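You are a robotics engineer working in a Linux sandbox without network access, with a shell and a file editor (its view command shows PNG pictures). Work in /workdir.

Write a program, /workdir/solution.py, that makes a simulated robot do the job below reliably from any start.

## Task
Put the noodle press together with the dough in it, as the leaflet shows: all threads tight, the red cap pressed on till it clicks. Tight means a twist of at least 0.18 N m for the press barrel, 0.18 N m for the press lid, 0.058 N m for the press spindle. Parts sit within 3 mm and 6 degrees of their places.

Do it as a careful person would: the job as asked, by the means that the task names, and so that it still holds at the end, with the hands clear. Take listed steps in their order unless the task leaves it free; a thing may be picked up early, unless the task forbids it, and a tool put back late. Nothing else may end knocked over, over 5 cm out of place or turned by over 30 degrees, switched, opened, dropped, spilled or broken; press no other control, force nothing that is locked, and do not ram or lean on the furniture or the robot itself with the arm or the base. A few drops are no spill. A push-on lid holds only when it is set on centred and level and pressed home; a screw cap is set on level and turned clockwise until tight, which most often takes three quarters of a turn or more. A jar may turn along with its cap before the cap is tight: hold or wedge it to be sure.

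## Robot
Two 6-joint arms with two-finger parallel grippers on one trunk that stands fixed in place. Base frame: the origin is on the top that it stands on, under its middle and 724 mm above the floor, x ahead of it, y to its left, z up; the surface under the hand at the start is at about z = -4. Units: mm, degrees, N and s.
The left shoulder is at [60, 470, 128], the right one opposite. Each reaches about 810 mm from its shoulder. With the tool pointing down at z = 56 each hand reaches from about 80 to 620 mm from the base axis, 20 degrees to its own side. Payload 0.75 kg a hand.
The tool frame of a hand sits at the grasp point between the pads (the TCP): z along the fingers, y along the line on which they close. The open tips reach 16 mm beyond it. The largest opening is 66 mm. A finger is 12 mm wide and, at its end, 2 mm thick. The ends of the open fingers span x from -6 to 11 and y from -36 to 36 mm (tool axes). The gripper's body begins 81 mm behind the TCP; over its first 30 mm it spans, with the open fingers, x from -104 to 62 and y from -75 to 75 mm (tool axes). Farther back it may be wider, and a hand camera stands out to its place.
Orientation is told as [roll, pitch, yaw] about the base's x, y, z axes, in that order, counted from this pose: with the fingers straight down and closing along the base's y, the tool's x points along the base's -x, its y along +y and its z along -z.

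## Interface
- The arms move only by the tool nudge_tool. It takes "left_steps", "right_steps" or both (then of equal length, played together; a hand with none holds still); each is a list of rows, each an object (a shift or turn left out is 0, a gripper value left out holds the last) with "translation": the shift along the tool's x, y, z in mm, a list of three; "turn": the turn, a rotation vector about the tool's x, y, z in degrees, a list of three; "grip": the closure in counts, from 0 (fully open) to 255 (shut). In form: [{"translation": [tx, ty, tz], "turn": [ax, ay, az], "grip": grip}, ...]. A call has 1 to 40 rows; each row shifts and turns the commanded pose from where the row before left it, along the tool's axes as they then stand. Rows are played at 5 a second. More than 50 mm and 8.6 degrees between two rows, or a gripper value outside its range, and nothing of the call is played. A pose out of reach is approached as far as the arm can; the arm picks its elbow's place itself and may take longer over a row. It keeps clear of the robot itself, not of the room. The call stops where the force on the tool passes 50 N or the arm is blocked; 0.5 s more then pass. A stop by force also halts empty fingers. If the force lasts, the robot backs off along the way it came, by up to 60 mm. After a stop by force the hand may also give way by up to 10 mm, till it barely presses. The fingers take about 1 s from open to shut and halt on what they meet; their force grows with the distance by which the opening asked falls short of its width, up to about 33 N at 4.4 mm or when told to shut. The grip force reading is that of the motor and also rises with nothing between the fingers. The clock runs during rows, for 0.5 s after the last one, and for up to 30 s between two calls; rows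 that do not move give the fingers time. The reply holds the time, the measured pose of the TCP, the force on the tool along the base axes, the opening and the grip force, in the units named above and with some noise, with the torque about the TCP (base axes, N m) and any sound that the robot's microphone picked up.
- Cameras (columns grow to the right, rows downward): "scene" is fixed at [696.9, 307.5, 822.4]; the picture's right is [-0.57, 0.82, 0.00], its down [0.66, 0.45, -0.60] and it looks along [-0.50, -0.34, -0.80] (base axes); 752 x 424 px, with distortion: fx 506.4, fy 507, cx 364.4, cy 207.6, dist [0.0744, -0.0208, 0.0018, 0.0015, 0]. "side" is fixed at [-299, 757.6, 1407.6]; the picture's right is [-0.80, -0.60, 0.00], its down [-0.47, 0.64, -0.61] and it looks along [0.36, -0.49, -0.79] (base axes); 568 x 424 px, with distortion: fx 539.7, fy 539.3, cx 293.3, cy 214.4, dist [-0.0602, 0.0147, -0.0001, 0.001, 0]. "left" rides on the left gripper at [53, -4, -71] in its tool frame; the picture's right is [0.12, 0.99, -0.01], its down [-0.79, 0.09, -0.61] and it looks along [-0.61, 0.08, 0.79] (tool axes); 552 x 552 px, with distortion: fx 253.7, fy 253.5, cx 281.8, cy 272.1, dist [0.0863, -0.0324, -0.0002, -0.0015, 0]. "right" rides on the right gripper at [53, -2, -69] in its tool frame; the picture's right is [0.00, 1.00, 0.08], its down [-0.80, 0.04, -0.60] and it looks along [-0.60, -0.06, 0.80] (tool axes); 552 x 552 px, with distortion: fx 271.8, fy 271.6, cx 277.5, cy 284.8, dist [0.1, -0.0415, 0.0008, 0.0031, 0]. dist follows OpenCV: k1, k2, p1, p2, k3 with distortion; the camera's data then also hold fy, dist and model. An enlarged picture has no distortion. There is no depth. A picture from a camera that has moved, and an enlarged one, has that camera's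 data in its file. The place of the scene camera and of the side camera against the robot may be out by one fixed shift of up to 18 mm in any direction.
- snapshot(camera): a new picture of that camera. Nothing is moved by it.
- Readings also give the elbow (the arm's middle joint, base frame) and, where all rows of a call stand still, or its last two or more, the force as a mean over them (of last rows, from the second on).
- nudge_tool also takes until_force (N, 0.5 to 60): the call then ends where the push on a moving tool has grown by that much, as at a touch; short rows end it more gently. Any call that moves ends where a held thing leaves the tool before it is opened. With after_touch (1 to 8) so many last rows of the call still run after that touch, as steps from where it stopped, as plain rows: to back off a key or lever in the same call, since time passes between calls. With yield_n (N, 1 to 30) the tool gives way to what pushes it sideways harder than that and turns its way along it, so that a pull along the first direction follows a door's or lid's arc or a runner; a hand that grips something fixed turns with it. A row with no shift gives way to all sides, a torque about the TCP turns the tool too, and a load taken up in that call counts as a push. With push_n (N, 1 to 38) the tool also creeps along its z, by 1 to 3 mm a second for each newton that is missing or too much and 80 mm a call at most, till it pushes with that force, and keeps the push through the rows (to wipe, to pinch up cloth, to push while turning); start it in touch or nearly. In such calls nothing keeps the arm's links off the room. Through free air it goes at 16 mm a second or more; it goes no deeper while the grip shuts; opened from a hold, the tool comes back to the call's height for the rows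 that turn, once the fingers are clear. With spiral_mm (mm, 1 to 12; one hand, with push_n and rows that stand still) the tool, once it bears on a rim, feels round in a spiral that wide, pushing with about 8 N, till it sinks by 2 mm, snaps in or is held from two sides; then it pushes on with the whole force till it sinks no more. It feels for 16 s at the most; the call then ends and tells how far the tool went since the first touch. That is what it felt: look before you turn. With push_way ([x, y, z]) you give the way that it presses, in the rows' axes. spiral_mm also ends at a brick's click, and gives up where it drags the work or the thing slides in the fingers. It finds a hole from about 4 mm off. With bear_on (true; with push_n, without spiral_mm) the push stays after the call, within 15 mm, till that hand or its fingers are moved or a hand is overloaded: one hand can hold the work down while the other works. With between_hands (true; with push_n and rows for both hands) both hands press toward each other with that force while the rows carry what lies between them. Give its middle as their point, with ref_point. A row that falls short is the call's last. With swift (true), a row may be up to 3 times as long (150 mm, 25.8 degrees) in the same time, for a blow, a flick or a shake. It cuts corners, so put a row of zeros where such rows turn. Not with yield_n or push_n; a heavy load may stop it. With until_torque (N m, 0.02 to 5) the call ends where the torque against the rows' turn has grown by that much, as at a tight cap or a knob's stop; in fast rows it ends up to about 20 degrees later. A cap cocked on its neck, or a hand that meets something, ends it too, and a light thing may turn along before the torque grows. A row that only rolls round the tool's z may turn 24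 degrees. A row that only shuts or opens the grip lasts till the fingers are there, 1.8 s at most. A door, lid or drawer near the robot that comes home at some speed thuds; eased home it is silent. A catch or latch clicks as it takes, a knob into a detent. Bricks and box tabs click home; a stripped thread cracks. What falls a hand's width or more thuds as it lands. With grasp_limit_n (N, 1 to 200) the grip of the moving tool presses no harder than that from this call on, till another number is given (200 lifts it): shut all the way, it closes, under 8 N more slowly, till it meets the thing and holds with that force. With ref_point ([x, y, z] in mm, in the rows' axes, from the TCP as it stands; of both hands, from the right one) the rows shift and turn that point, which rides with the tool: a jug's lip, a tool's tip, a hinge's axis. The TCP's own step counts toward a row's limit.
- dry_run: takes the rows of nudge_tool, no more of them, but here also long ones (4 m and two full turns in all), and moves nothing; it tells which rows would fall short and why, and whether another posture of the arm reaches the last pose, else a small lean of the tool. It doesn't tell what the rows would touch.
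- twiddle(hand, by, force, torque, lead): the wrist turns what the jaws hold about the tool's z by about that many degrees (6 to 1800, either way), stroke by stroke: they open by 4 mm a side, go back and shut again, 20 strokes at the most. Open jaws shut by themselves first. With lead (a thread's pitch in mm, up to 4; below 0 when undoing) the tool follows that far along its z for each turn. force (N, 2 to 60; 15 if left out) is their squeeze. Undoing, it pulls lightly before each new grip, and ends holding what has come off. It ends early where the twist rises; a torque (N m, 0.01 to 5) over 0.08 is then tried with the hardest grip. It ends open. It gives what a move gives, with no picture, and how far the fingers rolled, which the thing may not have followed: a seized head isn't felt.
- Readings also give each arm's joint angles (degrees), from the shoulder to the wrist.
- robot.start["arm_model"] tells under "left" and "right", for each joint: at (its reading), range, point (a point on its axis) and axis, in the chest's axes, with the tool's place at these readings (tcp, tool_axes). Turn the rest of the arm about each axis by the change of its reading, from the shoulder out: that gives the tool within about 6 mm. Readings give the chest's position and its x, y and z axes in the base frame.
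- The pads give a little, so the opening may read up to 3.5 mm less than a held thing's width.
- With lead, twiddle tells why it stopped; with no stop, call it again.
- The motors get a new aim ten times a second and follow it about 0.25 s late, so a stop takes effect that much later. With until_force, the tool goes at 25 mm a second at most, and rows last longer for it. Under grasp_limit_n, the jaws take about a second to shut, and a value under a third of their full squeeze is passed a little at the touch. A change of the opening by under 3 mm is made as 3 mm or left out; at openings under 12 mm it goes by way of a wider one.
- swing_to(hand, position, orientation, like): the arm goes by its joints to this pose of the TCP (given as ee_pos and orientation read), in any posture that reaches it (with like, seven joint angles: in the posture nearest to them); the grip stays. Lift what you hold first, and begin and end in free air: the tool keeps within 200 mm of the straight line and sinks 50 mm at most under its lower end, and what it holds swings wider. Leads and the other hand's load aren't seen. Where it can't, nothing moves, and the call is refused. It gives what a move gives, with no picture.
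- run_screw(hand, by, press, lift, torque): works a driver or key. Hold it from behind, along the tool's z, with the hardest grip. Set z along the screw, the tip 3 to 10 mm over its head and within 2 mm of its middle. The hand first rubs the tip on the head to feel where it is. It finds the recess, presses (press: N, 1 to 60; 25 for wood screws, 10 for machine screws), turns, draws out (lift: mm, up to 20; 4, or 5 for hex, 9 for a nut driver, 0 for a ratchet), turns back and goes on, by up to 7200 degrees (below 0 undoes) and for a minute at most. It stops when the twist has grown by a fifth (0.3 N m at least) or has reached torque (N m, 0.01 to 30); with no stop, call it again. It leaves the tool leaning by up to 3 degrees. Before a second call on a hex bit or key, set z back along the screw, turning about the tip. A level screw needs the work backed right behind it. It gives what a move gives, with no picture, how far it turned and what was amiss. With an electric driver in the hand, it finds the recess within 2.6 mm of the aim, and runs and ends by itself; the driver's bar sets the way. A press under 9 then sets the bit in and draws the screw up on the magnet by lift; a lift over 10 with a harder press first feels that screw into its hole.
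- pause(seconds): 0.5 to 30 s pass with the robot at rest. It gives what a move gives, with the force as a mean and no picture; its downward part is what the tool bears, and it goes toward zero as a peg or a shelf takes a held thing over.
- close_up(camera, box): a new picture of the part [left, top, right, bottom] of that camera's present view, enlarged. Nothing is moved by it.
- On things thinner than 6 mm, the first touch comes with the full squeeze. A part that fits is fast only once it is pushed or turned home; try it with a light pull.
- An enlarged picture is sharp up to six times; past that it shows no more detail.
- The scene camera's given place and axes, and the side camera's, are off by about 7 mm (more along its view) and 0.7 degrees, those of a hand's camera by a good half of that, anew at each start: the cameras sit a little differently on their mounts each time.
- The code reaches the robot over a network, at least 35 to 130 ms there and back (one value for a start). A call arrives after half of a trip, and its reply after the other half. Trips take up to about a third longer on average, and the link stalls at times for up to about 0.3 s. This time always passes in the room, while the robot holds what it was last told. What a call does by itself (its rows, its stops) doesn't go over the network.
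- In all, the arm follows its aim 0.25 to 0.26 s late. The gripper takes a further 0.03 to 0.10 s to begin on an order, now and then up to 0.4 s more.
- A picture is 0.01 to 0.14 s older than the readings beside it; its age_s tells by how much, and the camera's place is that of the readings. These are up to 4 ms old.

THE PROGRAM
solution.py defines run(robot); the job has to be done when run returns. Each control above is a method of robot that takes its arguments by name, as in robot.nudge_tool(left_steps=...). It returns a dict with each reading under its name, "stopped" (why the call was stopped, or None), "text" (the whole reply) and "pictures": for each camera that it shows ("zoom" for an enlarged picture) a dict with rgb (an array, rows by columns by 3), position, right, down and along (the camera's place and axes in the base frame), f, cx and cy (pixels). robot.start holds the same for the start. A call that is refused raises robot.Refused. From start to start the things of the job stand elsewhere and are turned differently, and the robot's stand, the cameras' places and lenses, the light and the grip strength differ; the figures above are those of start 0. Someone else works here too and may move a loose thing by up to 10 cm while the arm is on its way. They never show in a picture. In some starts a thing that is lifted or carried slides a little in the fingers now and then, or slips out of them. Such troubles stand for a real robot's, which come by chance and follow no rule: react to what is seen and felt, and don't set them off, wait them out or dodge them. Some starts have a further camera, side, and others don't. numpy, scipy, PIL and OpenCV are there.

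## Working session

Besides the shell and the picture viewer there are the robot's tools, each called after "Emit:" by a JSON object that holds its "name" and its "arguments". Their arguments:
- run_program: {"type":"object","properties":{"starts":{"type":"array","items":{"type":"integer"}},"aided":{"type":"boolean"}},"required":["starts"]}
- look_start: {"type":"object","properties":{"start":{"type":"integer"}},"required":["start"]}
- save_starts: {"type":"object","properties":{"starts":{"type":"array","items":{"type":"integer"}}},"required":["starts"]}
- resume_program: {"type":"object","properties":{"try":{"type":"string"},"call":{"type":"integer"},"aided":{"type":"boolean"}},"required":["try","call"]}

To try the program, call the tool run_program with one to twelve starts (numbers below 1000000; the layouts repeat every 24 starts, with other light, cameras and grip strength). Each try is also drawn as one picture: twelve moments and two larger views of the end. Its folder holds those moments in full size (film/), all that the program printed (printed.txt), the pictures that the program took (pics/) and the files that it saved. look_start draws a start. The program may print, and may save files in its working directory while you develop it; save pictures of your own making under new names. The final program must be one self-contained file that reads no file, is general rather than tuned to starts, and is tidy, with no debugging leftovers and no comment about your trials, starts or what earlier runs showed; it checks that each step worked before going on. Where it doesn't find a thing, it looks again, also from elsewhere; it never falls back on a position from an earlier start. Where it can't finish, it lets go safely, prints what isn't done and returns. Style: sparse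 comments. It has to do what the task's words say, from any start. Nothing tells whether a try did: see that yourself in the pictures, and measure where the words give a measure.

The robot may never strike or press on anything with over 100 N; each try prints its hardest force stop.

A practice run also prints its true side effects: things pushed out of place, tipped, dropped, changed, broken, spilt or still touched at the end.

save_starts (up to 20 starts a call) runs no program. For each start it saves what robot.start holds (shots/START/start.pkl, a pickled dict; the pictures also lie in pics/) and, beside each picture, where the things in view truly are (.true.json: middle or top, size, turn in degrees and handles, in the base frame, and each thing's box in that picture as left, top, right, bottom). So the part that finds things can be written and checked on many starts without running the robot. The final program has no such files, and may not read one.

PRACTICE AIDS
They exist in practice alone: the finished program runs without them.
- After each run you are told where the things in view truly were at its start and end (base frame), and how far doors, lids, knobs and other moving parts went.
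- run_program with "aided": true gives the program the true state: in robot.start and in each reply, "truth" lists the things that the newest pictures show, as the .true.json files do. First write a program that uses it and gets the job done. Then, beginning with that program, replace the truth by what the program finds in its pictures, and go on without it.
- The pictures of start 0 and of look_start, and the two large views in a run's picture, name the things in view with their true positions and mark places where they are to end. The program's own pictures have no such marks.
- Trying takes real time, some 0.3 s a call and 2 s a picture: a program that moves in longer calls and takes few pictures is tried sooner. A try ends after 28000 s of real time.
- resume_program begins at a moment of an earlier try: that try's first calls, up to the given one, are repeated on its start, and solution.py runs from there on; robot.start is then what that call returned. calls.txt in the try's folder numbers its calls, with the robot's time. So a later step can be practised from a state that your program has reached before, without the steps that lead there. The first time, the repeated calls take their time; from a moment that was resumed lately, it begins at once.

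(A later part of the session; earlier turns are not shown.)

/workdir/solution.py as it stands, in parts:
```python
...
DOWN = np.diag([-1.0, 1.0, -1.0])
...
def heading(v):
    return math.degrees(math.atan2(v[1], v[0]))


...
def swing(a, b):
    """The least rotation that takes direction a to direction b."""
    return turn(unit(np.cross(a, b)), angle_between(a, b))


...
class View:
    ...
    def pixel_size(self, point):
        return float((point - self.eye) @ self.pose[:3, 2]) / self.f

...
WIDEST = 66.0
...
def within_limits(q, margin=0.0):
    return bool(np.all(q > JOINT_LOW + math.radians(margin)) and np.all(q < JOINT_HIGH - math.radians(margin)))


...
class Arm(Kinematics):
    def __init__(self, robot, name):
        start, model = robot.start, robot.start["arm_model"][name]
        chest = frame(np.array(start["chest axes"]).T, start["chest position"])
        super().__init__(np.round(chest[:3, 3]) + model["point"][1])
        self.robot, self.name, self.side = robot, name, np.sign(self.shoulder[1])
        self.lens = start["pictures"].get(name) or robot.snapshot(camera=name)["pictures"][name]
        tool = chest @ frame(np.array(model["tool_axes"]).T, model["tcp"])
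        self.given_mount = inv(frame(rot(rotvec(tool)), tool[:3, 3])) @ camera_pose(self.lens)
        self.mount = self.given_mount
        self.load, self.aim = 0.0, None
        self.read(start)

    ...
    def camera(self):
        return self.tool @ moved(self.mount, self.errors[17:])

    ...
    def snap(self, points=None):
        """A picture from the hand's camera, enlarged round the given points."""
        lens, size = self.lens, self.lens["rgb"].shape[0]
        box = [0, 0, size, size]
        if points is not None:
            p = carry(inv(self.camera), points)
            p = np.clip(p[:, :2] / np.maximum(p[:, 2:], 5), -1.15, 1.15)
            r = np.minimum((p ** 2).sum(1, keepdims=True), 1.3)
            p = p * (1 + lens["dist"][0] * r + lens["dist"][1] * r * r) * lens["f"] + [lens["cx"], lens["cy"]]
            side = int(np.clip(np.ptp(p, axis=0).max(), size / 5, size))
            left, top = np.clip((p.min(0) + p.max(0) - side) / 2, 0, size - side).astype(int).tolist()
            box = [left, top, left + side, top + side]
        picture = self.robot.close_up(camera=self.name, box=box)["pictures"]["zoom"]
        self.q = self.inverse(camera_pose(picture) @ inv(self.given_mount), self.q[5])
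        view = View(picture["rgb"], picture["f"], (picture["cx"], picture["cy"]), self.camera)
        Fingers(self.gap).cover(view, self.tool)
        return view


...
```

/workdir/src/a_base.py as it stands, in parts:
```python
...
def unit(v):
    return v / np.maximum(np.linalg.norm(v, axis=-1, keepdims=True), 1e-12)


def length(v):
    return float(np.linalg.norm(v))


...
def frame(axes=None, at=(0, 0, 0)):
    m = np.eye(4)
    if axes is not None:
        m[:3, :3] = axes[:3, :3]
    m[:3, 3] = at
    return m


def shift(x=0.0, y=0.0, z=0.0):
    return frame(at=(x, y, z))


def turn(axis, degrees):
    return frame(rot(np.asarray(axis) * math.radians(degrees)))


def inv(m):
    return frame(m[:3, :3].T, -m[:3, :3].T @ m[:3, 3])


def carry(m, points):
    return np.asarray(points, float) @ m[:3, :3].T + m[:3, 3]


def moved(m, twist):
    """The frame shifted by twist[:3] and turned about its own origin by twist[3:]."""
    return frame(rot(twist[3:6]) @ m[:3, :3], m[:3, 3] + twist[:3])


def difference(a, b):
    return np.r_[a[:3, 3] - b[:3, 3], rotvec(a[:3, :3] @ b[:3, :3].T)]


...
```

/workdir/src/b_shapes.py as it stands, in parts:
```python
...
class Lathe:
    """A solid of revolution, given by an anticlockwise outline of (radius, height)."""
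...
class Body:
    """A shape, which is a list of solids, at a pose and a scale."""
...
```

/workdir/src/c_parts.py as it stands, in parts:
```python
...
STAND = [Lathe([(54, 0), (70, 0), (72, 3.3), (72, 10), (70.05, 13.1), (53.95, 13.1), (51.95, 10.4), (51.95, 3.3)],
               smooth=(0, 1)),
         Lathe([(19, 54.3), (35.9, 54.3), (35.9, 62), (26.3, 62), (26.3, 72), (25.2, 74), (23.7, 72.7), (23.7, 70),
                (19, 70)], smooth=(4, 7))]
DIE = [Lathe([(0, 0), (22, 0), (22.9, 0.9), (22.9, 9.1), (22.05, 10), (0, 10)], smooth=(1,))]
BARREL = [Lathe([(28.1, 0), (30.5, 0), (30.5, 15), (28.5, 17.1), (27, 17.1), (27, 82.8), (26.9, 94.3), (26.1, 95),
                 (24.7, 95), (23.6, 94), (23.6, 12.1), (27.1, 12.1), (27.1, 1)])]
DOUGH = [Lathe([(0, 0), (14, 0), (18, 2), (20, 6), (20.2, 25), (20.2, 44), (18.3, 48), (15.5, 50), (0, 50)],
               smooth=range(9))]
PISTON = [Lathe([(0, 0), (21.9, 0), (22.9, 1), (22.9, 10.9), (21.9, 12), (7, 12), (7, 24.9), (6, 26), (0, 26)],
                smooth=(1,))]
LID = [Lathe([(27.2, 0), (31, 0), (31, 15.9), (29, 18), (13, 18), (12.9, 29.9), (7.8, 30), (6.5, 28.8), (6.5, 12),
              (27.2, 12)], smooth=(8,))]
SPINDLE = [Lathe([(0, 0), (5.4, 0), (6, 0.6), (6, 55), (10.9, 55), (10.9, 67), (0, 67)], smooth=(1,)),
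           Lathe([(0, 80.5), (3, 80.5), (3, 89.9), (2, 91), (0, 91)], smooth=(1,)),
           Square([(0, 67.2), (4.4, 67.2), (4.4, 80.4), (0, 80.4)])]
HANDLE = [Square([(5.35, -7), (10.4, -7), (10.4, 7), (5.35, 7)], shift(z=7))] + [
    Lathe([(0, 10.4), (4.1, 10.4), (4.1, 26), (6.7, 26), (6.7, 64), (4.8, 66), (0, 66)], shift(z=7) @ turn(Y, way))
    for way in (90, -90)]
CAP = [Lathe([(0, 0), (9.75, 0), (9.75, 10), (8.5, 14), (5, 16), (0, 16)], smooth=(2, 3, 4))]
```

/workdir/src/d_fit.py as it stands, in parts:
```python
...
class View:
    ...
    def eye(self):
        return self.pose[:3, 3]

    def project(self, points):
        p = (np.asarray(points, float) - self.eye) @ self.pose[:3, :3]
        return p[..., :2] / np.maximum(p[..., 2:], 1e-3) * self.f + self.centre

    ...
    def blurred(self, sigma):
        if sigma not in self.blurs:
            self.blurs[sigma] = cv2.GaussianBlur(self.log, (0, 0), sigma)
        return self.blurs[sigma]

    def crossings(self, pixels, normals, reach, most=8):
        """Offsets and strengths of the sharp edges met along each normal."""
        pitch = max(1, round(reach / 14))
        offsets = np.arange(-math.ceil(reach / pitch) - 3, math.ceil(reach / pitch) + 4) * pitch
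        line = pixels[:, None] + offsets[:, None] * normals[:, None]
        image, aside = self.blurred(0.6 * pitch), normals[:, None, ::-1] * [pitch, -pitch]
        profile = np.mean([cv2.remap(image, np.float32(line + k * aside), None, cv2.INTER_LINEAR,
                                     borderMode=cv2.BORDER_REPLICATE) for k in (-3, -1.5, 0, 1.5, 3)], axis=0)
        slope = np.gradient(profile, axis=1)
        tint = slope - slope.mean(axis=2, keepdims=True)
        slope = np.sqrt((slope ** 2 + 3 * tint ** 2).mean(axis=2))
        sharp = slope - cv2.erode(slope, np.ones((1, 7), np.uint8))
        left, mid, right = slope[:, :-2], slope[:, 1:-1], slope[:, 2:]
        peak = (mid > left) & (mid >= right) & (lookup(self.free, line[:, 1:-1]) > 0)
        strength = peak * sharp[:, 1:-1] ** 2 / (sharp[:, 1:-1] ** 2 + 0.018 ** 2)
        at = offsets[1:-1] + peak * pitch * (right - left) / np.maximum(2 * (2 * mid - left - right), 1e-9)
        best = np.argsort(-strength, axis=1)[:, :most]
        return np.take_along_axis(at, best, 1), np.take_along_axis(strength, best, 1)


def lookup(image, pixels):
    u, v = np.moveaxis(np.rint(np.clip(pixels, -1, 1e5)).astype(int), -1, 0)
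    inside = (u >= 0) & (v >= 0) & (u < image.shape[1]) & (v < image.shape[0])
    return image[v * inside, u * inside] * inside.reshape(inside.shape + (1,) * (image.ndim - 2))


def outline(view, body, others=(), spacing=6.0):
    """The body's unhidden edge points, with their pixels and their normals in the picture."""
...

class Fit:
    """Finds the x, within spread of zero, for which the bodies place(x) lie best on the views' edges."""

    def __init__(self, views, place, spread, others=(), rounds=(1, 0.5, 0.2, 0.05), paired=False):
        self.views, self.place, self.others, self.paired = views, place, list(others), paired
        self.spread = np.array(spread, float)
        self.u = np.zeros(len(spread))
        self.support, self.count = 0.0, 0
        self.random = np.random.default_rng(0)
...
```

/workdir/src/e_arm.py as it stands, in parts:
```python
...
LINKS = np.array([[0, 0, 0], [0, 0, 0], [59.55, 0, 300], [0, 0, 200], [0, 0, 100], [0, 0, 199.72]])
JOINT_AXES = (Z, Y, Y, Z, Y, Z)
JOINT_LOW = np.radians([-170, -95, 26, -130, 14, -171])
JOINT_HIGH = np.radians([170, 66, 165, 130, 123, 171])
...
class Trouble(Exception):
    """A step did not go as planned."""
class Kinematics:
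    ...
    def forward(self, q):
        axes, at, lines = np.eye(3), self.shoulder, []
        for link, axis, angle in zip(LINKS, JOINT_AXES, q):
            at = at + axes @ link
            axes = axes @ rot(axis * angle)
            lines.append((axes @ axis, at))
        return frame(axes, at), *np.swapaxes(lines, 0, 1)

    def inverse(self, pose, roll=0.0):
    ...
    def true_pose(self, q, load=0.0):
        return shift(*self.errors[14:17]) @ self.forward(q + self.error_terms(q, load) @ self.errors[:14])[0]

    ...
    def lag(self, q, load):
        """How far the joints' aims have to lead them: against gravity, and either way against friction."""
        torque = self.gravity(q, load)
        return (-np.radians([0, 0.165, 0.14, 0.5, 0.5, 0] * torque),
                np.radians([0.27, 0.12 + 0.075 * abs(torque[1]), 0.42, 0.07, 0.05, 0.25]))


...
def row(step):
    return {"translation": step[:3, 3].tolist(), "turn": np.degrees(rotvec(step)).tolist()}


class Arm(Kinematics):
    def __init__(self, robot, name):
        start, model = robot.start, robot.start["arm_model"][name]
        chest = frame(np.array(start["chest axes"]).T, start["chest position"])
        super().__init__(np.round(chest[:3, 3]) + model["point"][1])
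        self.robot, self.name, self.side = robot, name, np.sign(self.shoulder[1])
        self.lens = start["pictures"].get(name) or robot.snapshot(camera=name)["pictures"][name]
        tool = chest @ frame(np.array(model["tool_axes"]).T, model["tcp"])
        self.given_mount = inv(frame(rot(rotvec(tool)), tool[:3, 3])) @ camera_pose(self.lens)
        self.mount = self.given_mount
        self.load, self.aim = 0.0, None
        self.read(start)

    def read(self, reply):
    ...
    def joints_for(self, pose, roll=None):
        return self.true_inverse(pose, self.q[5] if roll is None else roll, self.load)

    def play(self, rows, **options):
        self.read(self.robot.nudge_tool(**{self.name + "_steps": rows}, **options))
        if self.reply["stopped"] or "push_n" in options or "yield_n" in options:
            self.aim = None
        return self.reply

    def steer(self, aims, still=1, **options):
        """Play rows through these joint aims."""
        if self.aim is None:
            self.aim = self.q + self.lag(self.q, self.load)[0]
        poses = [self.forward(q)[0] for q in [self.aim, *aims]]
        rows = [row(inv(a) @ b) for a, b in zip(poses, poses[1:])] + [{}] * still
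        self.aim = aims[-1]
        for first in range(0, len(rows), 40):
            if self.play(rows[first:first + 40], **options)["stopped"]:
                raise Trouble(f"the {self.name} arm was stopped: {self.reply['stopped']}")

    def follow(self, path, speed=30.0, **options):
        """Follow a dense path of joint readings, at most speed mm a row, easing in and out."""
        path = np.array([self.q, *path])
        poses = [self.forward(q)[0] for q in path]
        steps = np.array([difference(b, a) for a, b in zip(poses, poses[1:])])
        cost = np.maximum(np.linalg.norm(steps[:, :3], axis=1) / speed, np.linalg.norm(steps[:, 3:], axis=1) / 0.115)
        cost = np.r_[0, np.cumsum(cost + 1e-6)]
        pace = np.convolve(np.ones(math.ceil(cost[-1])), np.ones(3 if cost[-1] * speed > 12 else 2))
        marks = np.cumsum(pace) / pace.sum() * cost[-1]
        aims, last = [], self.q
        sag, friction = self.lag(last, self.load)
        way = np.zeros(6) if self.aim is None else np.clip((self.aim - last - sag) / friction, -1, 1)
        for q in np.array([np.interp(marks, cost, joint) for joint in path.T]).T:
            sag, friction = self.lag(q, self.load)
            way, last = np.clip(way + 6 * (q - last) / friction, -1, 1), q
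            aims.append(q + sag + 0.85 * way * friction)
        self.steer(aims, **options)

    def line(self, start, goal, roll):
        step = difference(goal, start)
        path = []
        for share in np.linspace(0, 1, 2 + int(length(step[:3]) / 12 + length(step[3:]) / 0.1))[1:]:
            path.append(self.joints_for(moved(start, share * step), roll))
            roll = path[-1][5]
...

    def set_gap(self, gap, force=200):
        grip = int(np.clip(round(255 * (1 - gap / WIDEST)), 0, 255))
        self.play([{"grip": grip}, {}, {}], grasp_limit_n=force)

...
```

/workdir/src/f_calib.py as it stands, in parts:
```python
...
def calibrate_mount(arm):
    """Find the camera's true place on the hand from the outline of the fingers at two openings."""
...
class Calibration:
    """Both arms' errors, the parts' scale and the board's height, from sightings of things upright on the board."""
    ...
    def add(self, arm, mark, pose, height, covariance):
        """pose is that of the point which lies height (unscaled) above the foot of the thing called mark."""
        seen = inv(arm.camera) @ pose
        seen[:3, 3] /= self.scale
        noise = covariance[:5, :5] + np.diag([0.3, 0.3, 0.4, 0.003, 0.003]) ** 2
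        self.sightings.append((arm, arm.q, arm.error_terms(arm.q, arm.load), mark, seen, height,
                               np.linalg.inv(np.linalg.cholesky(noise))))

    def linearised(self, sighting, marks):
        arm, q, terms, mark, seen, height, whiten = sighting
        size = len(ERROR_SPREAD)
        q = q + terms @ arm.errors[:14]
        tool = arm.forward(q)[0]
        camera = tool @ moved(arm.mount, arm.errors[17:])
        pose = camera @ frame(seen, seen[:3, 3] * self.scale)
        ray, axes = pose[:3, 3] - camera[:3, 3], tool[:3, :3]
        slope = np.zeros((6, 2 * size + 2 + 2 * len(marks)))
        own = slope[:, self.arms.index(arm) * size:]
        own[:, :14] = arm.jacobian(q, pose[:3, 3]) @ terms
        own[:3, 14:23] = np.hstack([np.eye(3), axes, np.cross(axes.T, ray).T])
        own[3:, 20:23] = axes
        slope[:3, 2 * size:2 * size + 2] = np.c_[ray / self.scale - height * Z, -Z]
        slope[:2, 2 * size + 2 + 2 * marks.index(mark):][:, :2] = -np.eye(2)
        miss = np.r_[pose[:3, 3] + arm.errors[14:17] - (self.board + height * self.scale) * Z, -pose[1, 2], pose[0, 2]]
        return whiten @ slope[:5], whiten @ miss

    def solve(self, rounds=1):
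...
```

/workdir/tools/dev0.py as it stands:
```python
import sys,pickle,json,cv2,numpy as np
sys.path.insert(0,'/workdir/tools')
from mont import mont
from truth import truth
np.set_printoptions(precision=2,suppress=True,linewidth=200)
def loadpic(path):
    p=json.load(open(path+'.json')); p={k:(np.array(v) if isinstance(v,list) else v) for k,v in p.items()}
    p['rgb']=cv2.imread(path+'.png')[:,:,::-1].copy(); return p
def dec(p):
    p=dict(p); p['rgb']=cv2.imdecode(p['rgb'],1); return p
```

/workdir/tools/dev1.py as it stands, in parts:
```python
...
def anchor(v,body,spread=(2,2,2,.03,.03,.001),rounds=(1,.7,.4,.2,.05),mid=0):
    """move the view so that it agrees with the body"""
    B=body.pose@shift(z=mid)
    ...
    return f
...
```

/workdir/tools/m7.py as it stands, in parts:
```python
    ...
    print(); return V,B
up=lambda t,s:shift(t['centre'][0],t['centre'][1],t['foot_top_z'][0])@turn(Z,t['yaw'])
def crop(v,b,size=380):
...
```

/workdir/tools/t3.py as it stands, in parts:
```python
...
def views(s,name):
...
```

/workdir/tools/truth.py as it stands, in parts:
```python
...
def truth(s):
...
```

View /workdir/v/a.jpg

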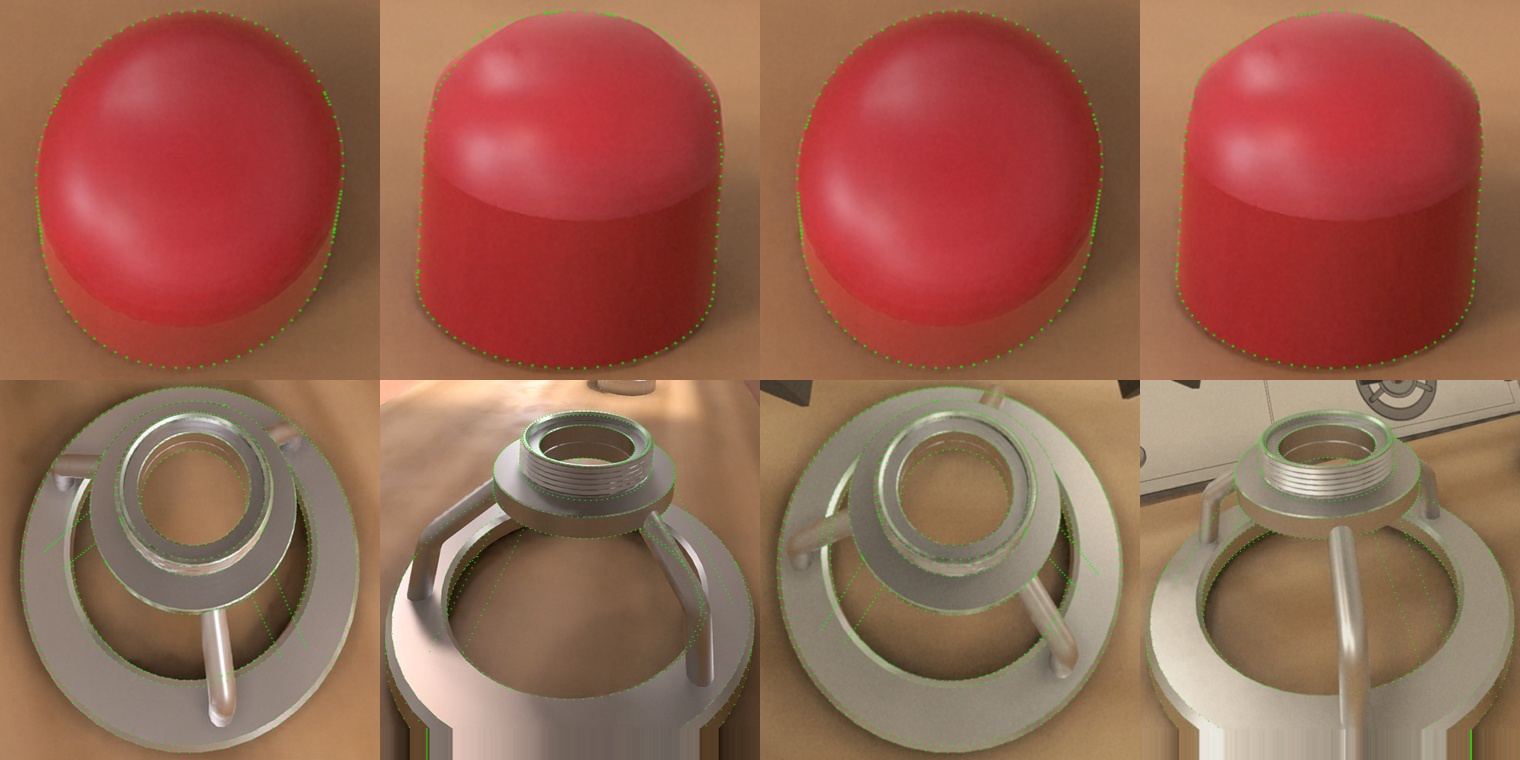

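```bash
cd /workdir && python - <<'E'
s=open('src/c_parts.py').read()
s=s.replace("CAP = [Lathe([(0, 0), (9.75, 0), (9.75, 10), (8.5, 14), (5, 16), (0, 16)], smooth=(2, 3, 4))]","CAP = [Lathe([(0, 0), (9.6, 0), (9.55, 11.6), (6.2, 14.8), (3.5, 16), (0, 16)], smooth=(3, 4))]")
open('src/c_parts.py','w').write(s)
s=open('src/e_arm.py').read()
s=s.replace("JOINT_LOW = np.radians([-170, -95, 26, -130, 14, -171])","JOINT_LOW = np.radians([-170, -23, 26, -130, 14, -171])")
a=s.index("    def play(self"); b=s.index("    def set_gap")
s=s[:a]+'''    def play(self, rows, **options):
        self.read(self.robot.nudge_tool(**{self.name + "_steps": rows}, **options))
        if self.reply["stopped"] or "push_n" in options:
            self.forget_aim()
        return self.reply

    def forget_aim(self):
        self.aim, self.unsure = self.q + self.lag(self.q, self.load)[0], True

    def steer(self, aims, still=1, **options):
        """Play rows through these joint aims."""
        poses = [self.forward(q)[0] for q in [self.aim, *aims]]
        rows = [row(inv(a) @ b) for a, b in zip(poses, poses[1:])] + [{}] * still
        self.aim = aims[-1]
        for first in range(0, len(rows), 40):
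            if self.play(rows[first:first + 40], **options)["stopped"]:
                raise Trouble(f"the {self.name} arm was stopped: {self.reply['stopped']}")

    def follow(self, path, speed=30.0, free=True):
        """Follow a dense path of joint readings, at most speed mm a row, easing in and out."""
        path = np.array([self.q, *path])
        poses = [self.forward(q)[0] for q in path]
        steps = np.array([difference(b, a) for a, b in zip(poses, poses[1:])])
        cost = np.maximum(np.linalg.norm(steps[:, :3], axis=1) / speed, np.linalg.norm(steps[:, 3:], axis=1) / 0.125)
        cost = np.r_[0, np.cumsum(cost + 1e-6)]
        pace = np.convolve(np.ones(math.ceil(cost[-1])), np.ones(3 if cost[-1] * speed > 12 else 2))
        marks = np.cumsum(pace) / pace.sum() * cost[-1]
        aims, last = [], self.q
        sag, friction = self.lag(last, self.load)
        way = np.clip((self.aim - last - sag) / friction, -1, 1)
        for q in np.array([np.interp(marks, cost, joint) for joint in path.T]).T:
            sag, friction = self.lag(q, self.load)
            way, last = np.clip(way + 6 * (q - last) / friction, -1, 1), q
            aims.append(q + sag + 0.95 * way * friction)
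        self.steer(aims)
        if free:
            self.learn_aim(poses[-1])

    def learn_aim(self, expected):
        """The commanded pose cannot be read, so it is tracked by where free moves end."""
        miss = difference(self.forward(self.q)[0], expected)
        self.unsure |= length(miss[:3]) > 5 or length(miss[3:]) > 0.025
        miss *= 1 if self.unsure else np.repeat([0.4, 0.15], 3)
        self.aim, self.unsure = self.inverse(moved(self.forward(self.aim)[0], miss), self.aim[5]), False

    def line(self, start, goal, roll):
        step = difference(goal, start)
        path = []
        for share in np.linspace(0, 1, 2 + int(length(step[:3]) / 12 + length(step[3:]) / 0.1))[1:]:
            path.append(self.joints_for(moved(start, share * step), roll))
            roll = path[-1][5]
        return path

    def glide(self, goal, speed=12.0, free=True):
        self.follow(self.line(self.tool, goal, self.q[5]), speed, free)

    def miss(self, goal, point):
        return difference(goal @ shift(*point), self.tool @ shift(*point))

    def settle(self, goal, point, across, height, tries=6):
        """Come down to the goal. The joints stick on short moves, so a miss is mended by a new approach."""
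        for attempt in range(tries):
            if attempt:
                self.glide(shift(z=9) @ goal, 6, free=False)
            self.glide(goal, 6 if attempt else 10)
            miss, slack = self.miss(goal, point), 1 + 0.12 * attempt
            if length(miss[:2]) < across * slack and abs(miss[2]) < height * slack and length(miss[3:]) < 0.02:
                return True
        return False

    def relax(self):
        self.steer([self.q + self.lag(self.q, self.load)[0]], still=0)

'''+s[b:]
s=s.replace("""        self.load, self.aim = 0.0, None
        self.read(start)
""","""        self.load, self.held = 0.0, None
        self.read(start)
        self.forget_aim()
""")
open('src/e_arm.py','w').write(s)
s=open('src/d_fit.py').read()
s=s.replace('''    def crossings(self''','''    def slants(self, sigma):
        """At each pixel, the doubled angle of the edge there as a vector, short where the edge is faint."""
        if -sigma not in self.blurs:
            dy, dx = np.gradient(self.blurred(0.7 * sigma), axis=(0, 1))
            power = (dx * dx + dy * dy).sum(2, keepdims=True) + (0.04 / sigma) ** 2
            field = np.dstack([(dx * dx - dy * dy).sum(2), (2 * dx * dy).sum(2)]) / power
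            self.blurs[-sigma] = cv2.GaussianBlur(field, (0, 0), 0.7 * sigma) * self.free[..., None]
        return self.blurs[-sigma]

    def crossings(self''')
s=s.replace('''class Fit:''','''def agreement(view, body, shifts, sigma, others=(), most=120):
    """How well the body's outline agrees with the view's edges, for each of many shifts."""
    points, _, normals, _ = outline(view, body, others)
    if len(points) < 10:
        return np.zeros(len(shifts))
    some = np.linspace(0, len(points) - 1, min(most, len(points))).astype(int)
    nx, ny = normals[some].T
    found = lookup(view.slants(sigma), view.project(points[some] + shifts[:, None]))
    return (found * np.c_[nx * nx - ny * ny, 2 * nx * ny]).sum(2).mean(1)


def level_grid(reach, pitch):
    steps = np.arange(-math.ceil(reach / pitch), math.ceil(reach / pitch) + 1) * pitch
    return np.stack(np.meshgrid(steps, steps, [0.0]), -1).reshape(-1, 3)


class Fit:''')
s+='''

def fit_rigid(views, bodies, centre, spread, others=()):
    """Fit the bodies as one, shifting them along and turning them about the axes of centre."""
    def motion(x):
        return centre @ moved(np.eye(4), x) @ inv(centre)

    fit = Fit(views, lambda x: [Body(b.solids, motion(x) @ b.pose, b.scale) for b in bodies], spread, others,
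              rounds=(1, 0.6, 0.3, 0.12, 0.05))
    fit.motion = motion(fit.x)
    return fit
'''
open('src/d_fit.py','w').write(s)
E
cat > src/g_world.py <<'E'


# ---------------------------------------------------------------- the parts and the room between them

TIP = np.array([3.0, 0.0, 15.0])


class Part:
    """A part is held where it is width wide, with the fingertips at the height tips; seat is its height in the press."""

    def __init__(self, name, solids, tips, width, seat, mass, force=200):
        self.name, self.solids, self.tips, self.width = name, solids, tips, width
        self.seat, self.mass, self.force = seat, mass, force
        self.hull = [(s.place, s.a[:, 0].max() * (1.3 if isinstance(s, Square) else 1), *np.sort(s.a[:, 1])[[0, -1]])
                     for s in solids]
        self.cloud = np.vstack([carry(place, ring(radius, z, 10)) for place, radius, low, high in self.hull
                                for z in np.linspace(low, high, 2 + int((high - low) / 30))])
        self.radius, self.height = np.hypot(*self.cloud.T[:2]).max(), self.cloud[:, 2].max()
        self.anchor = None

    def put(self, arm, pose, held=False):
        """Note the pose relative to the arm, so that it gains from later calibration."""
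        self.anchor = arm, None if held else arm.q, arm.load, inv(arm.tool) @ pose

    @property
    def pose(self):
        arm, q, load, relative = self.anchor
        return (arm.tool if q is None else arm.true_pose(q, load)) @ relative


def ring(radius, z, count):
    angles = np.arange(count) * 2 * math.pi / count
    return np.c_[radius * np.cos(angles), radius * np.sin(angles), np.full(count, z)]


def block(xs, ys, zs):
    return np.stack(np.meshgrid(xs, ys, zs), -1).reshape(-1, 3).astype(float)


def finger_cloud(gap):
    slices = [block(np.linspace(-1.5 - 0.37 * d, 9 + 0.2 * d, 3), gap / 2 + np.linspace(0, 2 + 0.44 * d, 2), [15.5 - d])
              for d in (0, 8, 18, 30, 45, 60, 78)]
    return np.vstack([points * [1, side, 1] for points in slices for side in (-1, 1)])


PALM = np.vstack([block(np.linspace(-40, 62, 6), np.linspace(-75, 75, 9), [-81, -111]),
                  block([-104, -83, -62], np.linspace(-40, 40, 5), [-81, -111, -140]),
                  block([-45, 0, 45], [-45, 0, 45], [-140, -170, -200]),
                  block([42, 66], [-14, 14], [-68])])


def hull_distance(points, hull):
    """The least distance from the points to cylinders, each given as frame, radius, low and high end."""
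    least = math.inf
    for place, radius, low, high in hull:
        x, y, z = carry(inv(place), points).T
        out, along = np.hypot(x, y) - radius, np.maximum(low - z, z - high)
        least = min(least, np.where((out > 0) & (along > 0), np.hypot(out, along), np.maximum(out, along)).min())
    return least


class Bench:
    """Where everything is, and how the arms get about between the things."""

    def __init__(self, robot):
        self.arms = self.left, self.right = [Arm(robot, "left"), Arm(robot, "right")]
        self.calibration = Calibration(self.arms)
        self.parts = [Part("stand", STAND, 65.5, 52.6, 0, 0.3), Part("die", DIE, 4.5, 45.8, 70, 0.05),
                      Part("barrel", BARREL, 73, 54, 62, 0.12), Part("dough", DOUGH, 37, 40.4, 80, 0.06, force=3),
                      Part("piston", PISTON, 15.5, 14, 131, 0.02), Part("lid", LID, 21, 26, 145, 0.06),
                      Part("spindle", SPINDLE, 57.5, 21.8, 157, 0.05), Part("handle", HANDLE, 4.5, 20.8, 224, 0.05),
                      Part("cap", CAP, 4, 19.2, 238, 0.0)]
        (self.stand, self.die, self.barrel, self.dough, self.piston, self.lid, self.spindle, self.handle,
         self.cap) = self.parts
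        self.press = [self.stand]
        self.board = shift(318, -28)

    @property
    def scale(self):
        return self.calibration.scale

    @property
    def level(self):
        return self.calibration.board

    def body(self, part, pose=None):
        return Body(part.solids, part.pose if pose is None else pose, self.scale)

    def cloud(self, part, pose=None):
        return carry(part.pose if pose is None else pose, part.cloud * self.scale)

    def middle(self, part, pose=None):
        return carry(part.pose if pose is None else pose, Z * part.height * self.scale / 2)

    def hull(self, part, pose=None):
        pose, s = part.pose if pose is None else pose, self.scale
        legs = [(pose, 66 * s, 0, 42 * s), (pose, 50 * s, 0, 54 * s)] * (part is self.stand)
        return [(pose @ frame(m, m[:3, 3] * s), r * s, low * s, high * s) for m, r, low, high in part.hull] + legs

    def others(self, *but):
        return [part for part in self.parts if part.anchor and part not in but]

    def obstacles(self, *but):
        post = (shift(), 50, 0, 600)
        return [post] + [cylinder for part in self.others(*but) for cylinder in self.hull(part)]

    def clearance(self, points, obstacles):
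        """The least distance from the points to the obstacles and to the leaflet, which leans behind the board."""
        x, y, z = carry(inv(self.board), points).T
        leaflet = np.maximum(0.9 * (170 * self.scale - x) + 0.43 * z, abs(y) - 250)
        return min(hull_distance(points, obstacles), leaflet.min())

    def arm_cloud(self, arm, q, hand):
        origins = arm.forward(q)[2]
        forearm = np.linspace(origins[2], origins[4], 8)[2:, None] + 32 * np.array([X, -X, Y, -Y, -Z])
        return np.vstack([carry(arm.true_pose(q, arm.load), hand), *forearm])

    def hand_cloud(self, arm):
        held = [carry(inv(arm.tool), self.cloud(arm.held))] if arm.held else []
        return np.vstack([PALM, finger_cloud(arm.gap), *held])

    def raised(self, arm, q, hand, floor):
        """Joints with the hand lifted above floor, and drawn in as far as its reach asks for."""
        pose = arm.forward(q)[0]
        pose[2, 3] += max(0, floor - carry(pose, hand)[:, 2].min())
        wrist = carry(pose, -LINKS[5]) - arm.shoulder
        pose[:2, 3] -= unit(wrist[:2]) * max(0, length(wrist[:2]) - math.sqrt(max(595 ** 2 - wrist[2] ** 2, 9e4)))
        return np.clip(arm.inverse(pose, q[5]), JOINT_LOW, JOINT_HIGH)

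    def travel(self, arm, goal):
        """Go to these joints by the lowest way that leaves room."""
        hand, obstacles, ways = self.hand_cloud(arm), self.obstacles(arm.held), []

        def room(path):
            points = np.vstack([self.arm_cloud(arm, q, hand) for q in path])
            return min(self.clearance(points, obstacles), points[:, 2].min() - self.level)

        wanted = min(25, room([arm.q, goal]) - 2)
        far = np.linalg.norm(carry(arm.tool, hand) - carry(arm.true_pose(goal), hand), axis=1).min() > 60
        for floor in (0, 70, 115, 150, 190, 230, 280)[2 * far:]:
            stops = [arm.q, *(self.raised(arm, q, hand, self.level + floor) for q in (arm.q, goal)), goal]
            path = np.vstack([np.linspace(a, b, 2 + int((abs(b - a) * [20, 20, 20, 8, 8, 6]).max()))[1:]
                              for a, b in zip(stops, stops[1:])])
            ways.append((room(path), path))
            if ways[-1][0] >= wanted:
                break
        clear, path = max(ways, key=lambda way: way[0])
        if clear < min(wanted - 3, 3):
            raise Trouble(f"the {arm.name} arm has no free way")
        arm.follow(path, 28 if arm.held else 40)

    def park(self, arm):
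        rest = np.radians([-8 * arm.side, -15, 100, 0, 95, 0])
        if abs(arm.q - rest).max() > 0.1:
            self.travel(arm, rest)
E
sed -i "s/for f in('a_base'.*/import glob\nfor f in sorted(glob.glob('\/workdir\/src\/[a-w]_*.py')): exec(compile(open(f).read(),f,'exec'))/" tools/dev1.py; head -4 tools/dev1.py; python - <<'E'
import sys; sys.path.insert(0,'/workdir/tools')
from dev1 import *
for s in range(24):
    t=truth(s); b=t['beech board']; l=t.get('noodle press leaflet'); B=shift(*b['centre'][:2])@turn(Z,b['yaw']+90); sc=b['size'][0]/820
    L=inv(B)@shift(*l['centre'][:2])@turn(Z,l['yaw']+90); print(s,l['size'],(carry(L,[[-l['size'][1]/2,-210,0],[-l['size'][1]/2,210,0]])[:,:2]-[170*sc,0]).ravel().round(),end=' | ' if s%2==0 else '\n')
E
```

```text
from dev0 import *
import glob
for f in sorted(glob.glob('/workdir/src/[a-w]_*.py')): exec(compile(open(f).read(),f,'exec'))
def mkview(p):
0 [420.0, 193.0, 265.0] [  10. -243.   18.  177.] | 1 [420.0, 193.0, 265.0] [  38. -214.   23.  205.]
2 [420.0, 193.0, 265.0] [   2. -225.    2.  195.] | 3 [420.0, 193.0, 265.0] [  28. -249.   43.  171.]
4 [420.0, 193.0, 265.0] [   9. -223.    9.  197.] | 5 [420.0, 193.0, 265.0] [  14. -233.   14.  187.]
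6 [420.0, 193.0, 265.0] [   4. -226.    4.  194.] | 7 [420.0, 193.0, 265.0] [   8. -222.    8.  198.]
8 [420.0, 193.0, 265.0] [  39. -166.   25.  254.] | 9 [420.0, 193.0, 265.0] [  12. -225.   27.  195.]
10 [420.0, 193.0, 265.0] [  29. -234.   14.  185.] | 11 [420.0, 193.0, 265.0] [  39. -219.   24.  201.]
12 [420.0, 193.0, 265.0] [  23. -184.   30.  236.] | 13 [420.0, 193.0, 265.0] [  15. -232.   15.  188.]
14 [420.0, 193.0, 265.0] [  19. -217.   12.  203.] | 15 [420.0, 193.0, 265.0] [  11. -248.   19.  172.]
16 [420.0, 193.0, 265.0] [  17. -226.   24.  194.] | 17 [420.0, 193.0, 265.0] [  16. -236.    8.  184.]
18 [420.0, 193.0, 265.0] [  23. -212.   23.  208.] | 19 [420.0, 193.0, 265.0] [   6. -225.    6.  195.]
20 [420.0, 193.0, 265.0] [  10. -220.   10.  200.] | 21 [420.0, 193.0, 265.0] [  15. -239.   15.  181.]
22 [420.0, 193.0, 265.0] [   4. -211.    4.  209.] | 23 [420.0, 193.0, 265.0] [   6. -223.    6.  197.]
```

```bash
cd /workdir && cat > src/h_sight.py <<'E'


# ---------------------------------------------------------------- looking

def upright(pose):
    return frame(swing(pose[:3, 2], Z) @ pose, pose[:3, 3])


def lying(pose):
    return abs(pose[2, 2]) < 0.5


class Watcher(Bench):
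    """Finds and measures the parts with the hands' cameras."""

    def picture(self, arm, points, margin):
        sideways = np.vstack([arm.camera[:3, :2].T, -arm.camera[:3, :2].T])
        return arm.snap((points + margin * sideways[:, None]).reshape(-1, 3))

    def resting(self, part):
        pose = part.pose
        if part is self.handle or lying(pose):
            return pose
        half = shift(z=part.height * self.scale / 2)
        return upright(pose @ half) @ inv(half)

    def locate(self, arm, part, reach=6.0):
        """Measure a part that is within reach mm of where it is thought to be."""
        pose = self.resting(part)
        view = self.picture(arm, self.cloud(part, pose), reach + 3)
        others = [self.body(other) for other in self.others(part)]
        pitch = max(1.0, reach / 20)
        shifts, sigma = level_grid(reach, pitch), 0.8 * pitch / abs(view.pixel_size(self.middle(part)))
        pose = shift(*shifts[np.argmax(agreement(view, self.body(part, pose), shifts, min(sigma, 8), others))]) @ pose
        doubt = self.calibration.doubt(arm)
        spread = np.r_[1.0, 1.0, 1.5 + 80 * doubt, [0.012 + doubt] * 3]
        if part is self.handle or lying(pose):
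            spread[3:] += 0.04
        fit = fit_rigid([view], [self.body(part, pose)], shift(*self.middle(part, pose)), spread, others)
        if fit.support < 0.45 or fit.count < 40:
            return False
        part.put(arm, fit.bodies[0].pose)
        if part in (self.stand, self.die, self.piston, self.lid) and part not in self.press[1:] and fit.support > 0.55:
            self.calibration.add(arm, (part.name, part.moves), part.pose @ shift(z=part.height * self.scale / 2),
                                 part.height / 2, fit.covariance)
            self.calibration.solve(2)
        return True

    def measure_held(self, arm):
        """Measure how the held part sits between the fingers."""
        part = arm.held
        view = self.picture(arm, self.cloud(part), 8)
        fit = fit_rigid([view], [self.body(part)], arm.tool @ shift(*TIP), [1.5, 1.0, 2.0, 0.03, 0.06, 0.03])
        if fit.support < 0.45:
            return False
        part.put(arm, fit.bodies[0].pose, held=True)
        return True

    def vantages(self, arm, part):
        """Joints from which the camera sees the part, with the direction of each view."""
        middle, hand, obstacles, found = self.middle(part), self.hand_cloud(arm), self.obstacles(arm.held), []
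        outward = heading(middle - arm.shoulder)
        for yaw in range(-150, 151, 30):
            for lean in (0, 15, 30, 45):
                pose = (shift(*middle) @ turn(Z, outward) @ turn(Y, -lean) @ turn(Z, yaw) @ frame(DOWN)
                        @ shift(-5, 0, -65 - 0.6 * part.radius - 0.5 * part.height))
                q = arm.joints_for(pose, 0)
                if within_limits(q, 2) and self.clearance(self.arm_cloud(arm, q, hand), obstacles) > 30:
                    eye = carry(pose, arm.mount[:3, 3])
                    if hull_distance(np.linspace(middle, eye, 20), self.obstacles(part)) > 10:
                        found.append((q, unit(middle - eye)))
                        break
        return found
E
cat > src/i_hands.py <<'E'


# ---------------------------------------------------------------- taking and setting down

class Handler(Watcher):
    """Takes parts from the board and sets them down again."""

    site = None

    def hand_at(self, pose, hold, yaw):
        height, tilt, depth = hold
        return (pose @ shift(z=height * self.scale) @ turn(Z, yaw) @ turn(Y, tilt) @ frame(DOWN)
                @ shift(*(Z * depth - TIP)))

    def opening(self, part):
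        return min(WIDEST, part.width * self.scale + 16)

    def rise(self, part):
        return part.height - part.tips + 25

    def rate(self, arm, pose, hand, obstacles, rise):
        """A mark for bringing the hand down to this pose; below zero it cannot be done."""
        low = arm.joints_for(pose, 0)
        if not within_limits(low, 4) or not within_limits(arm.joints_for(shift(z=rise) @ pose, low[5]), 2):
            return -100.0
        points = self.arm_cloud(arm, low, hand)
        room = min(self.clearance(points, obstacles), carry(pose, PALM)[:, 2].min() - self.level - 10) - 3
        strain = 0.1 * abs(low[5]) + 0.5 * max(0, 0.9 - low[2]) + max(0, 0.5 - low[4])
        return min(room, 18) / (1 + strain)

    def grasps(self, arm, part, hold, pose=None, ghosts=()):
        """The best mark and yaw for taking the part with this hold."""
        pose = self.grasp_frame(part) if pose is None else pose
        yaws = [0 if hold[1] > 0 else 180] if lying(pose) else (0, 180) if part is self.handle else range(0, 360, 20)
        hand, obstacles = np.vstack([PALM, finger_cloud(self.opening(part))]), self.obstacles(part) + list(ghosts)
        return max((self.rate(arm, self.hand_at(pose, hold, yaw), hand, obstacles, self.rise(part)), yaw)
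                   for yaw in yaws)

    def grasp_frame(self, part):
        pose = self.resting(part)
        if lying(pose):
            return pose @ turn(Z, heading(pose[2, :2]))
        return pose

    def take(self, arm, part, hold):
        self.park(self.arms[arm is self.left])
        mark, yaw = self.grasps(arm, part, hold)
        if mark < 0:
            raise Trouble(f"there is no room to take the {part.name}")
        arm.set_gap(self.opening(part))
        self.travel(arm, arm.joints_for(shift(z=self.rise(part)) @ self.hand_at(self.grasp_frame(part), hold, yaw), 0))
        if not self.locate(arm, part, 12):
            raise Trouble(f"the {part.name} is not where it was")
        goal = self.hand_at(self.grasp_frame(part), hold, yaw)
        arm.glide(shift(z=12) @ goal)
        arm.settle(goal, TIP, 1.0, 1.2)
        arm.set_gap(0, part.force)
        if abs(arm.gap + 1.5 - part.width * self.scale) > 4:
            raise Trouble(f"the fingers did not close on the {part.name}")
        held = inv(arm.tool) @ self.grasp_frame(part)
        held[1, 3] -= carry(held, Z * hold[0] * self.scale)[1]
        arm.held, arm.load, part.moves = part, part.mass, part.moves + 1
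        part.put(arm, arm.tool @ held, held=True)
        arm.glide(shift(z=25) @ arm.tool, 8)
        if not self.measure_held(arm):
            raise Trouble(f"the {part.name} is not in the hand")

    def placing(self, arm, part, grip, spot):
        """The best mark and tool pose for standing the part at this spot."""
        hand, obstacles = np.vstack([PALM, finger_cloud(self.opening(part))]), self.obstacles(part)
        marks = [(self.rate(arm, shift(*spot) @ turn(Z, yaw) @ inv(grip), hand, obstacles, self.rise(part)), yaw)
                 for yaw in range(0, 360, 20)]
        return max(marks)[0], shift(*spot) @ turn(Z, max(marks)[1]) @ inv(grip)

    def set_down(self, arm, spot):
        part = arm.held
        mark, goal = self.placing(arm, part, inv(arm.tool) @ part.pose, spot)
        if mark < 0:
            raise Trouble(f"there is no room to set the {part.name} down")
        self.travel(arm, arm.joints_for(shift(z=25) @ goal, 0))
        arm.glide(shift(z=8) @ goal, 8)
        arm.glide(shift(z=-3) @ goal, 3, free=False)
        self.let_go(arm)

    def let_go(self, arm, gap=None):
        part = arm.held
        part.put(arm, part.pose)
        arm.held, arm.load = None, 0.0
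        arm.relax()
        arm.set_gap(gap or self.opening(part))
        arm.glide(arm.tool @ shift(z=-self.rise(part)), 8)
E
python - <<'E'
s=open('/workdir/src/g_world.py').read()
s=s.replace("        self.anchor = None\n","        self.anchor, self.moves = None, 0\n")
open('/workdir/src/g_world.py','w').write(s)
s=open('/workdir/src/f_calib.py').read()
s=s.replace("    def linearised(",'''    def doubt(self, arm):
        """Roughly by how many radians the arm's camera may still be misjudged."""
        return 0.05 / (1 + sum(sighting[0] is arm for sighting in self.sightings)) ** 1.5

    def linearised(''')
open('/workdir/src/f_calib.py','w').write(s)
E
cat > src/x_dev.py <<'E'

# ---- dev instrumentation
import pickle,time,os,functools,traceback
np.set_printoptions(precision=2,suppress=True,linewidth=200)
LOG=open('log.txt','w'); DEPTH=[0]; CALLS=[0]; NP=[0]; W=[None]; TRUTH={}; T0=time.time()
def log(*a): print(f'[{CALLS[0]}]'+' '*DEPTH[0],*a,file=LOG,flush=True)
def show(x):
    if isinstance(x,(Part,Arm)): return x.name
    if isinstance(x,np.ndarray) and x.shape==(4,4): return f'<{x[:3,3].round(1)} z{(x[:2,2]*57.3).round(1)} h{heading(x[:3,0]):.0f}>'
    if isinstance(x,(float,np.floating)): return f'{x:.2f}'
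    if isinstance(x,(tuple,list)): return '('+','.join(show(y) for y in x[:6])+')'
    return str(x)[:70]
def trace(cls,*names):
    for n in names:
        if not hasattr(cls,n): continue
        def mk(f,n):
            def g(self,*a,**k):
                log(n,*map(show,a)); DEPTH[0]+=1
                try: r=f(self,*a,**k)
                except Trouble as e: log('!!',e); raise
                finally: DEPTH[0]-=1
                if r is not None: log(' ->',n,show(r))
                return r
            return g
        setattr(cls,n,mk(getattr(cls,n),n))
class Spy:
    def __init__(self,r): self.r=r; self.start=r.start; self.Refused=r.Refused; self.see(r.start)
    def see(self,x):
        for t in x.get('truth') or []: TRUTH[t['name']]=t
    def __getattr__(self,n):
        def f(**k):
            x=getattr(self.r,n)(**k); CALLS[0]+=1; self.see(x)
            extra=[l for l in x['text'].split('\n') if l and not l.startswith(('left_','right_','t:','chest','hardest','stops so'))] if n not in('close_up','snapshot') else []
            if extra: log('##',n,' | '.join(extra))
            return x
        return f
def true(name): return [t for n,t in TRUTH.items() if name in n][0]
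def overlay(view,bodies,others,tag):
    im=np.ascontiguousarray(((view.rgb[:,:,::-1]/255.)**.8*255).astype(np.uint8))
    for b in bodies:
        for u in outline(view,b,[o for o in [*bodies,*others] if o is not b],9)[1]: cv2.circle(im,tuple(np.rint(u*16).astype(int).tolist()),15,(0,255,0),-1,cv2.LINE_AA,4)
    im=im[::-1,::-1].copy(); cv2.putText(im,f'{CALLS[0]} {tag}',(4,540),0,.7,(0,255,255),2); NP[0]+=1
    cv2.imwrite(f'o{CALLS[0]:04d}.jpg',im,[1,85])
_fr=fit_rigid
def fit_rigid(views,bodies,centre,spread,others=()):
    f=_fr(views,bodies,centre,spread,others)
    log(f'fit s={f.support:.2f} n={f.count}',f.x*np.repeat([1,57.3],3),show(f.bodies[-1].pose)); overlay(views[-1],f.bodies,others,f'{f.support:.2f}')
    return f
_settle=Arm.settle
def settle(self,goal,point,*a,**k):
    n=CALLS[0]; r=_settle(self,goal,point,*a,**k); log('settle',r,CALLS[0]-n,self.miss(goal,point)*np.repeat([1,57.3],3)); return r
Arm.settle=settle
def state(a): r=a.reply; return f"{show(a.tool)} F{r.get(a.name+'_mean force',r[a.name+'_contact_force'])} M{r[a.name+'_moment']} gap {a.gap} {r[a.name+'_gripper_force']}N"
_glide=Arm.glide
def glide(self,goal,*a,**k):
    _glide(self,goal,*a,**k); log('glide miss',self.miss(goal,TIP)[:3],state(self))
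Arm.glide=glide
_sg=Arm.set_gap
def set_gap(self,*a,**k): _sg(self,*a,**k); log('gap',show(a),state(self))
Arm.set_gap=set_gap
_mh=Watcher.measure_held
def mh(self,arm,*a):
    r=_mh(self,arm,*a); log('held',r,arm.held and show(inv(arm.tool)@arm.held.pose)); return r
Watcher.measure_held=mh
def save(w,tag):
    d=dict(w={k:v for k,v in vars(w).items() if isinstance(v,(np.ndarray,float,int))},press=[p.name for p in w.press],
      arms=[{k:(v.name if isinstance(v,Part) else v) for k,v in vars(a).items() if k not in('robot','reply')} for a in w.arms],
      parts=[({k:v for k,v in vars(p).items() if k in('moves',)},p.anchor and (p.anchor[0].name,*p.anchor[1:])) for p in w.parts],
      cal=([(s[0].name,*s[1:]) for s in w.calibration.sightings],w.calibration.scale,w.calibration.board),start={k:v for k,v in START[0].items() if k!='pictures'})
    pickle.dump(d,open(f'state_{tag}.pkl','wb')); log('SAVED',tag,'call',CALLS[0],'real',round(time.time()-T0))
START=[None]
def load(cls,robot,path):
    d=pickle.load(open(path,'rb')); robot.start=START[0]=dict(d['start'],pictures={a['name']:a['lens'] for a in d['arms']}); w=cls(robot)
    vars(w).update(d['w']); w.press=[getattr(w,n) for n in d['press']]
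    for a,v in zip(w.arms,d['arms']): vars(a).update(v); a.held=a.held and getattr(w,a.held)
    for p,(v,an) in zip(w.parts,d['parts']): vars(p).update(v); p.anchor=an and (getattr(w,an[0]),*an[1:])
    c=w.calibration; c.sightings=[(getattr(w,s[0]),*s[1:]) for s in d['cal'][0]]; c.scale,c.board=d['cal'][1:]
    return w
def from_truth(w):
    for a in w.arms:
        a.follow(np.linspace(a.q,np.radians([-35*a.side,0,90,0,90,0]),10)[1:],40); calibrate_mount(a); w.park(a)
    b=true('board'); w.board=shift(*b['centre'][:2])@turn(Z,b['yaw']+90)
    for p in w.parts:
        t=true(p.name); m=shift(*t['centre'])@turn(Z,t['yaw'])@(turn(X,t['tilt']) if p is w.handle else turn(Y,t['tilt']))@shift(z=-p.height*w.scale/2)
        p.put(w.arms[int(m[1,3]<0)],m)
    for a in w.arms:
        marks=sorted((w.stand,w.die,w.piston,w.lid),key=lambda p:length(p.pose[:2,3]-a.shoulder[:2])-200*(p is w.stand))[:2]
        for p,n in zip(marks,(4,2)):
            V=w.vantages(a,p); p.moves+=1
            for k in np.linspace(0,len(V)-1,n+2)[1:-1].round().astype(int) if V else []:
                w.travel(a,V[k][0]); w.locate(a,p,45 if w.calibration.doubt(a)>.02 or p.anchor[0] is not a or n==2 else 20)
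        w.park(a)
    for p in w.parts:
        if p.moves==0:
            t=true(p.name); p.put(p.anchor[0],shift(*(t['centre']-w.middle(p)))@p.pose)
    log('scale',w.scale,b['size'][0]/820,'level',w.level,true('stand')['foot_top_z'])
trace(Handler,'take','set_down','let_go','locate','grasps')
E
cat > src/x5.py <<'E'
def run(robot):
    START[0]=robot.start; w=Handler(Spy(robot)); from_truth(w); save(w,'cal')
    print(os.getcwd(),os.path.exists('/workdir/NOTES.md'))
    w.take(w.right,w.stand,(w.stand.tips,0,0)); w.set_down(w.right,(320,-105,w.level)); w.locate(w.right,w.stand); save(w,'stand')
    w.take(w.left,w.die,(w.die.tips,0,0)); w.set_down(w.left,(240,0,w.level)); w.locate(w.left,w.die); save(w,'die')
    spot=(315,15,w.level); best=[]
    for hold in [(h,s*t,10) for h in(50,60) for t in(60,70,80) for s in(1,-1)]:
        m,yaw=w.grasps(w.left,w.barrel,hold); m2,g=w.placing(w.left,w.barrel,inv(w.hand_at(np.eye(4),hold,yaw)),spot); log(hold,m,m2,np.degrees(w.left.joints_for(g,0))); best.append((min(m,m2),hold))
    w.take(w.left,w.barrel,max(best)[1]); w.set_down(w.left,spot); w.locate(w.left,w.barrel); w.park(w.left); save(w,'barrel')
E
cat > build.sh <<'E'
#!/bin/bash
# build.sh [experiment] : with an argument, appends the dev instrumentation and the experiment
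cd /workdir; if [ -n "$1" ]; then cat src/[a-w]_*.py src/x_dev.py src/$1.py > solution.py; else cat src/[a-w]_*.py > solution.py; fi; python -c "compile(open('solution.py').read(),'s','exec')"
E
chmod +x build.sh; ./build.sh x5
```

```text
(no output)
```

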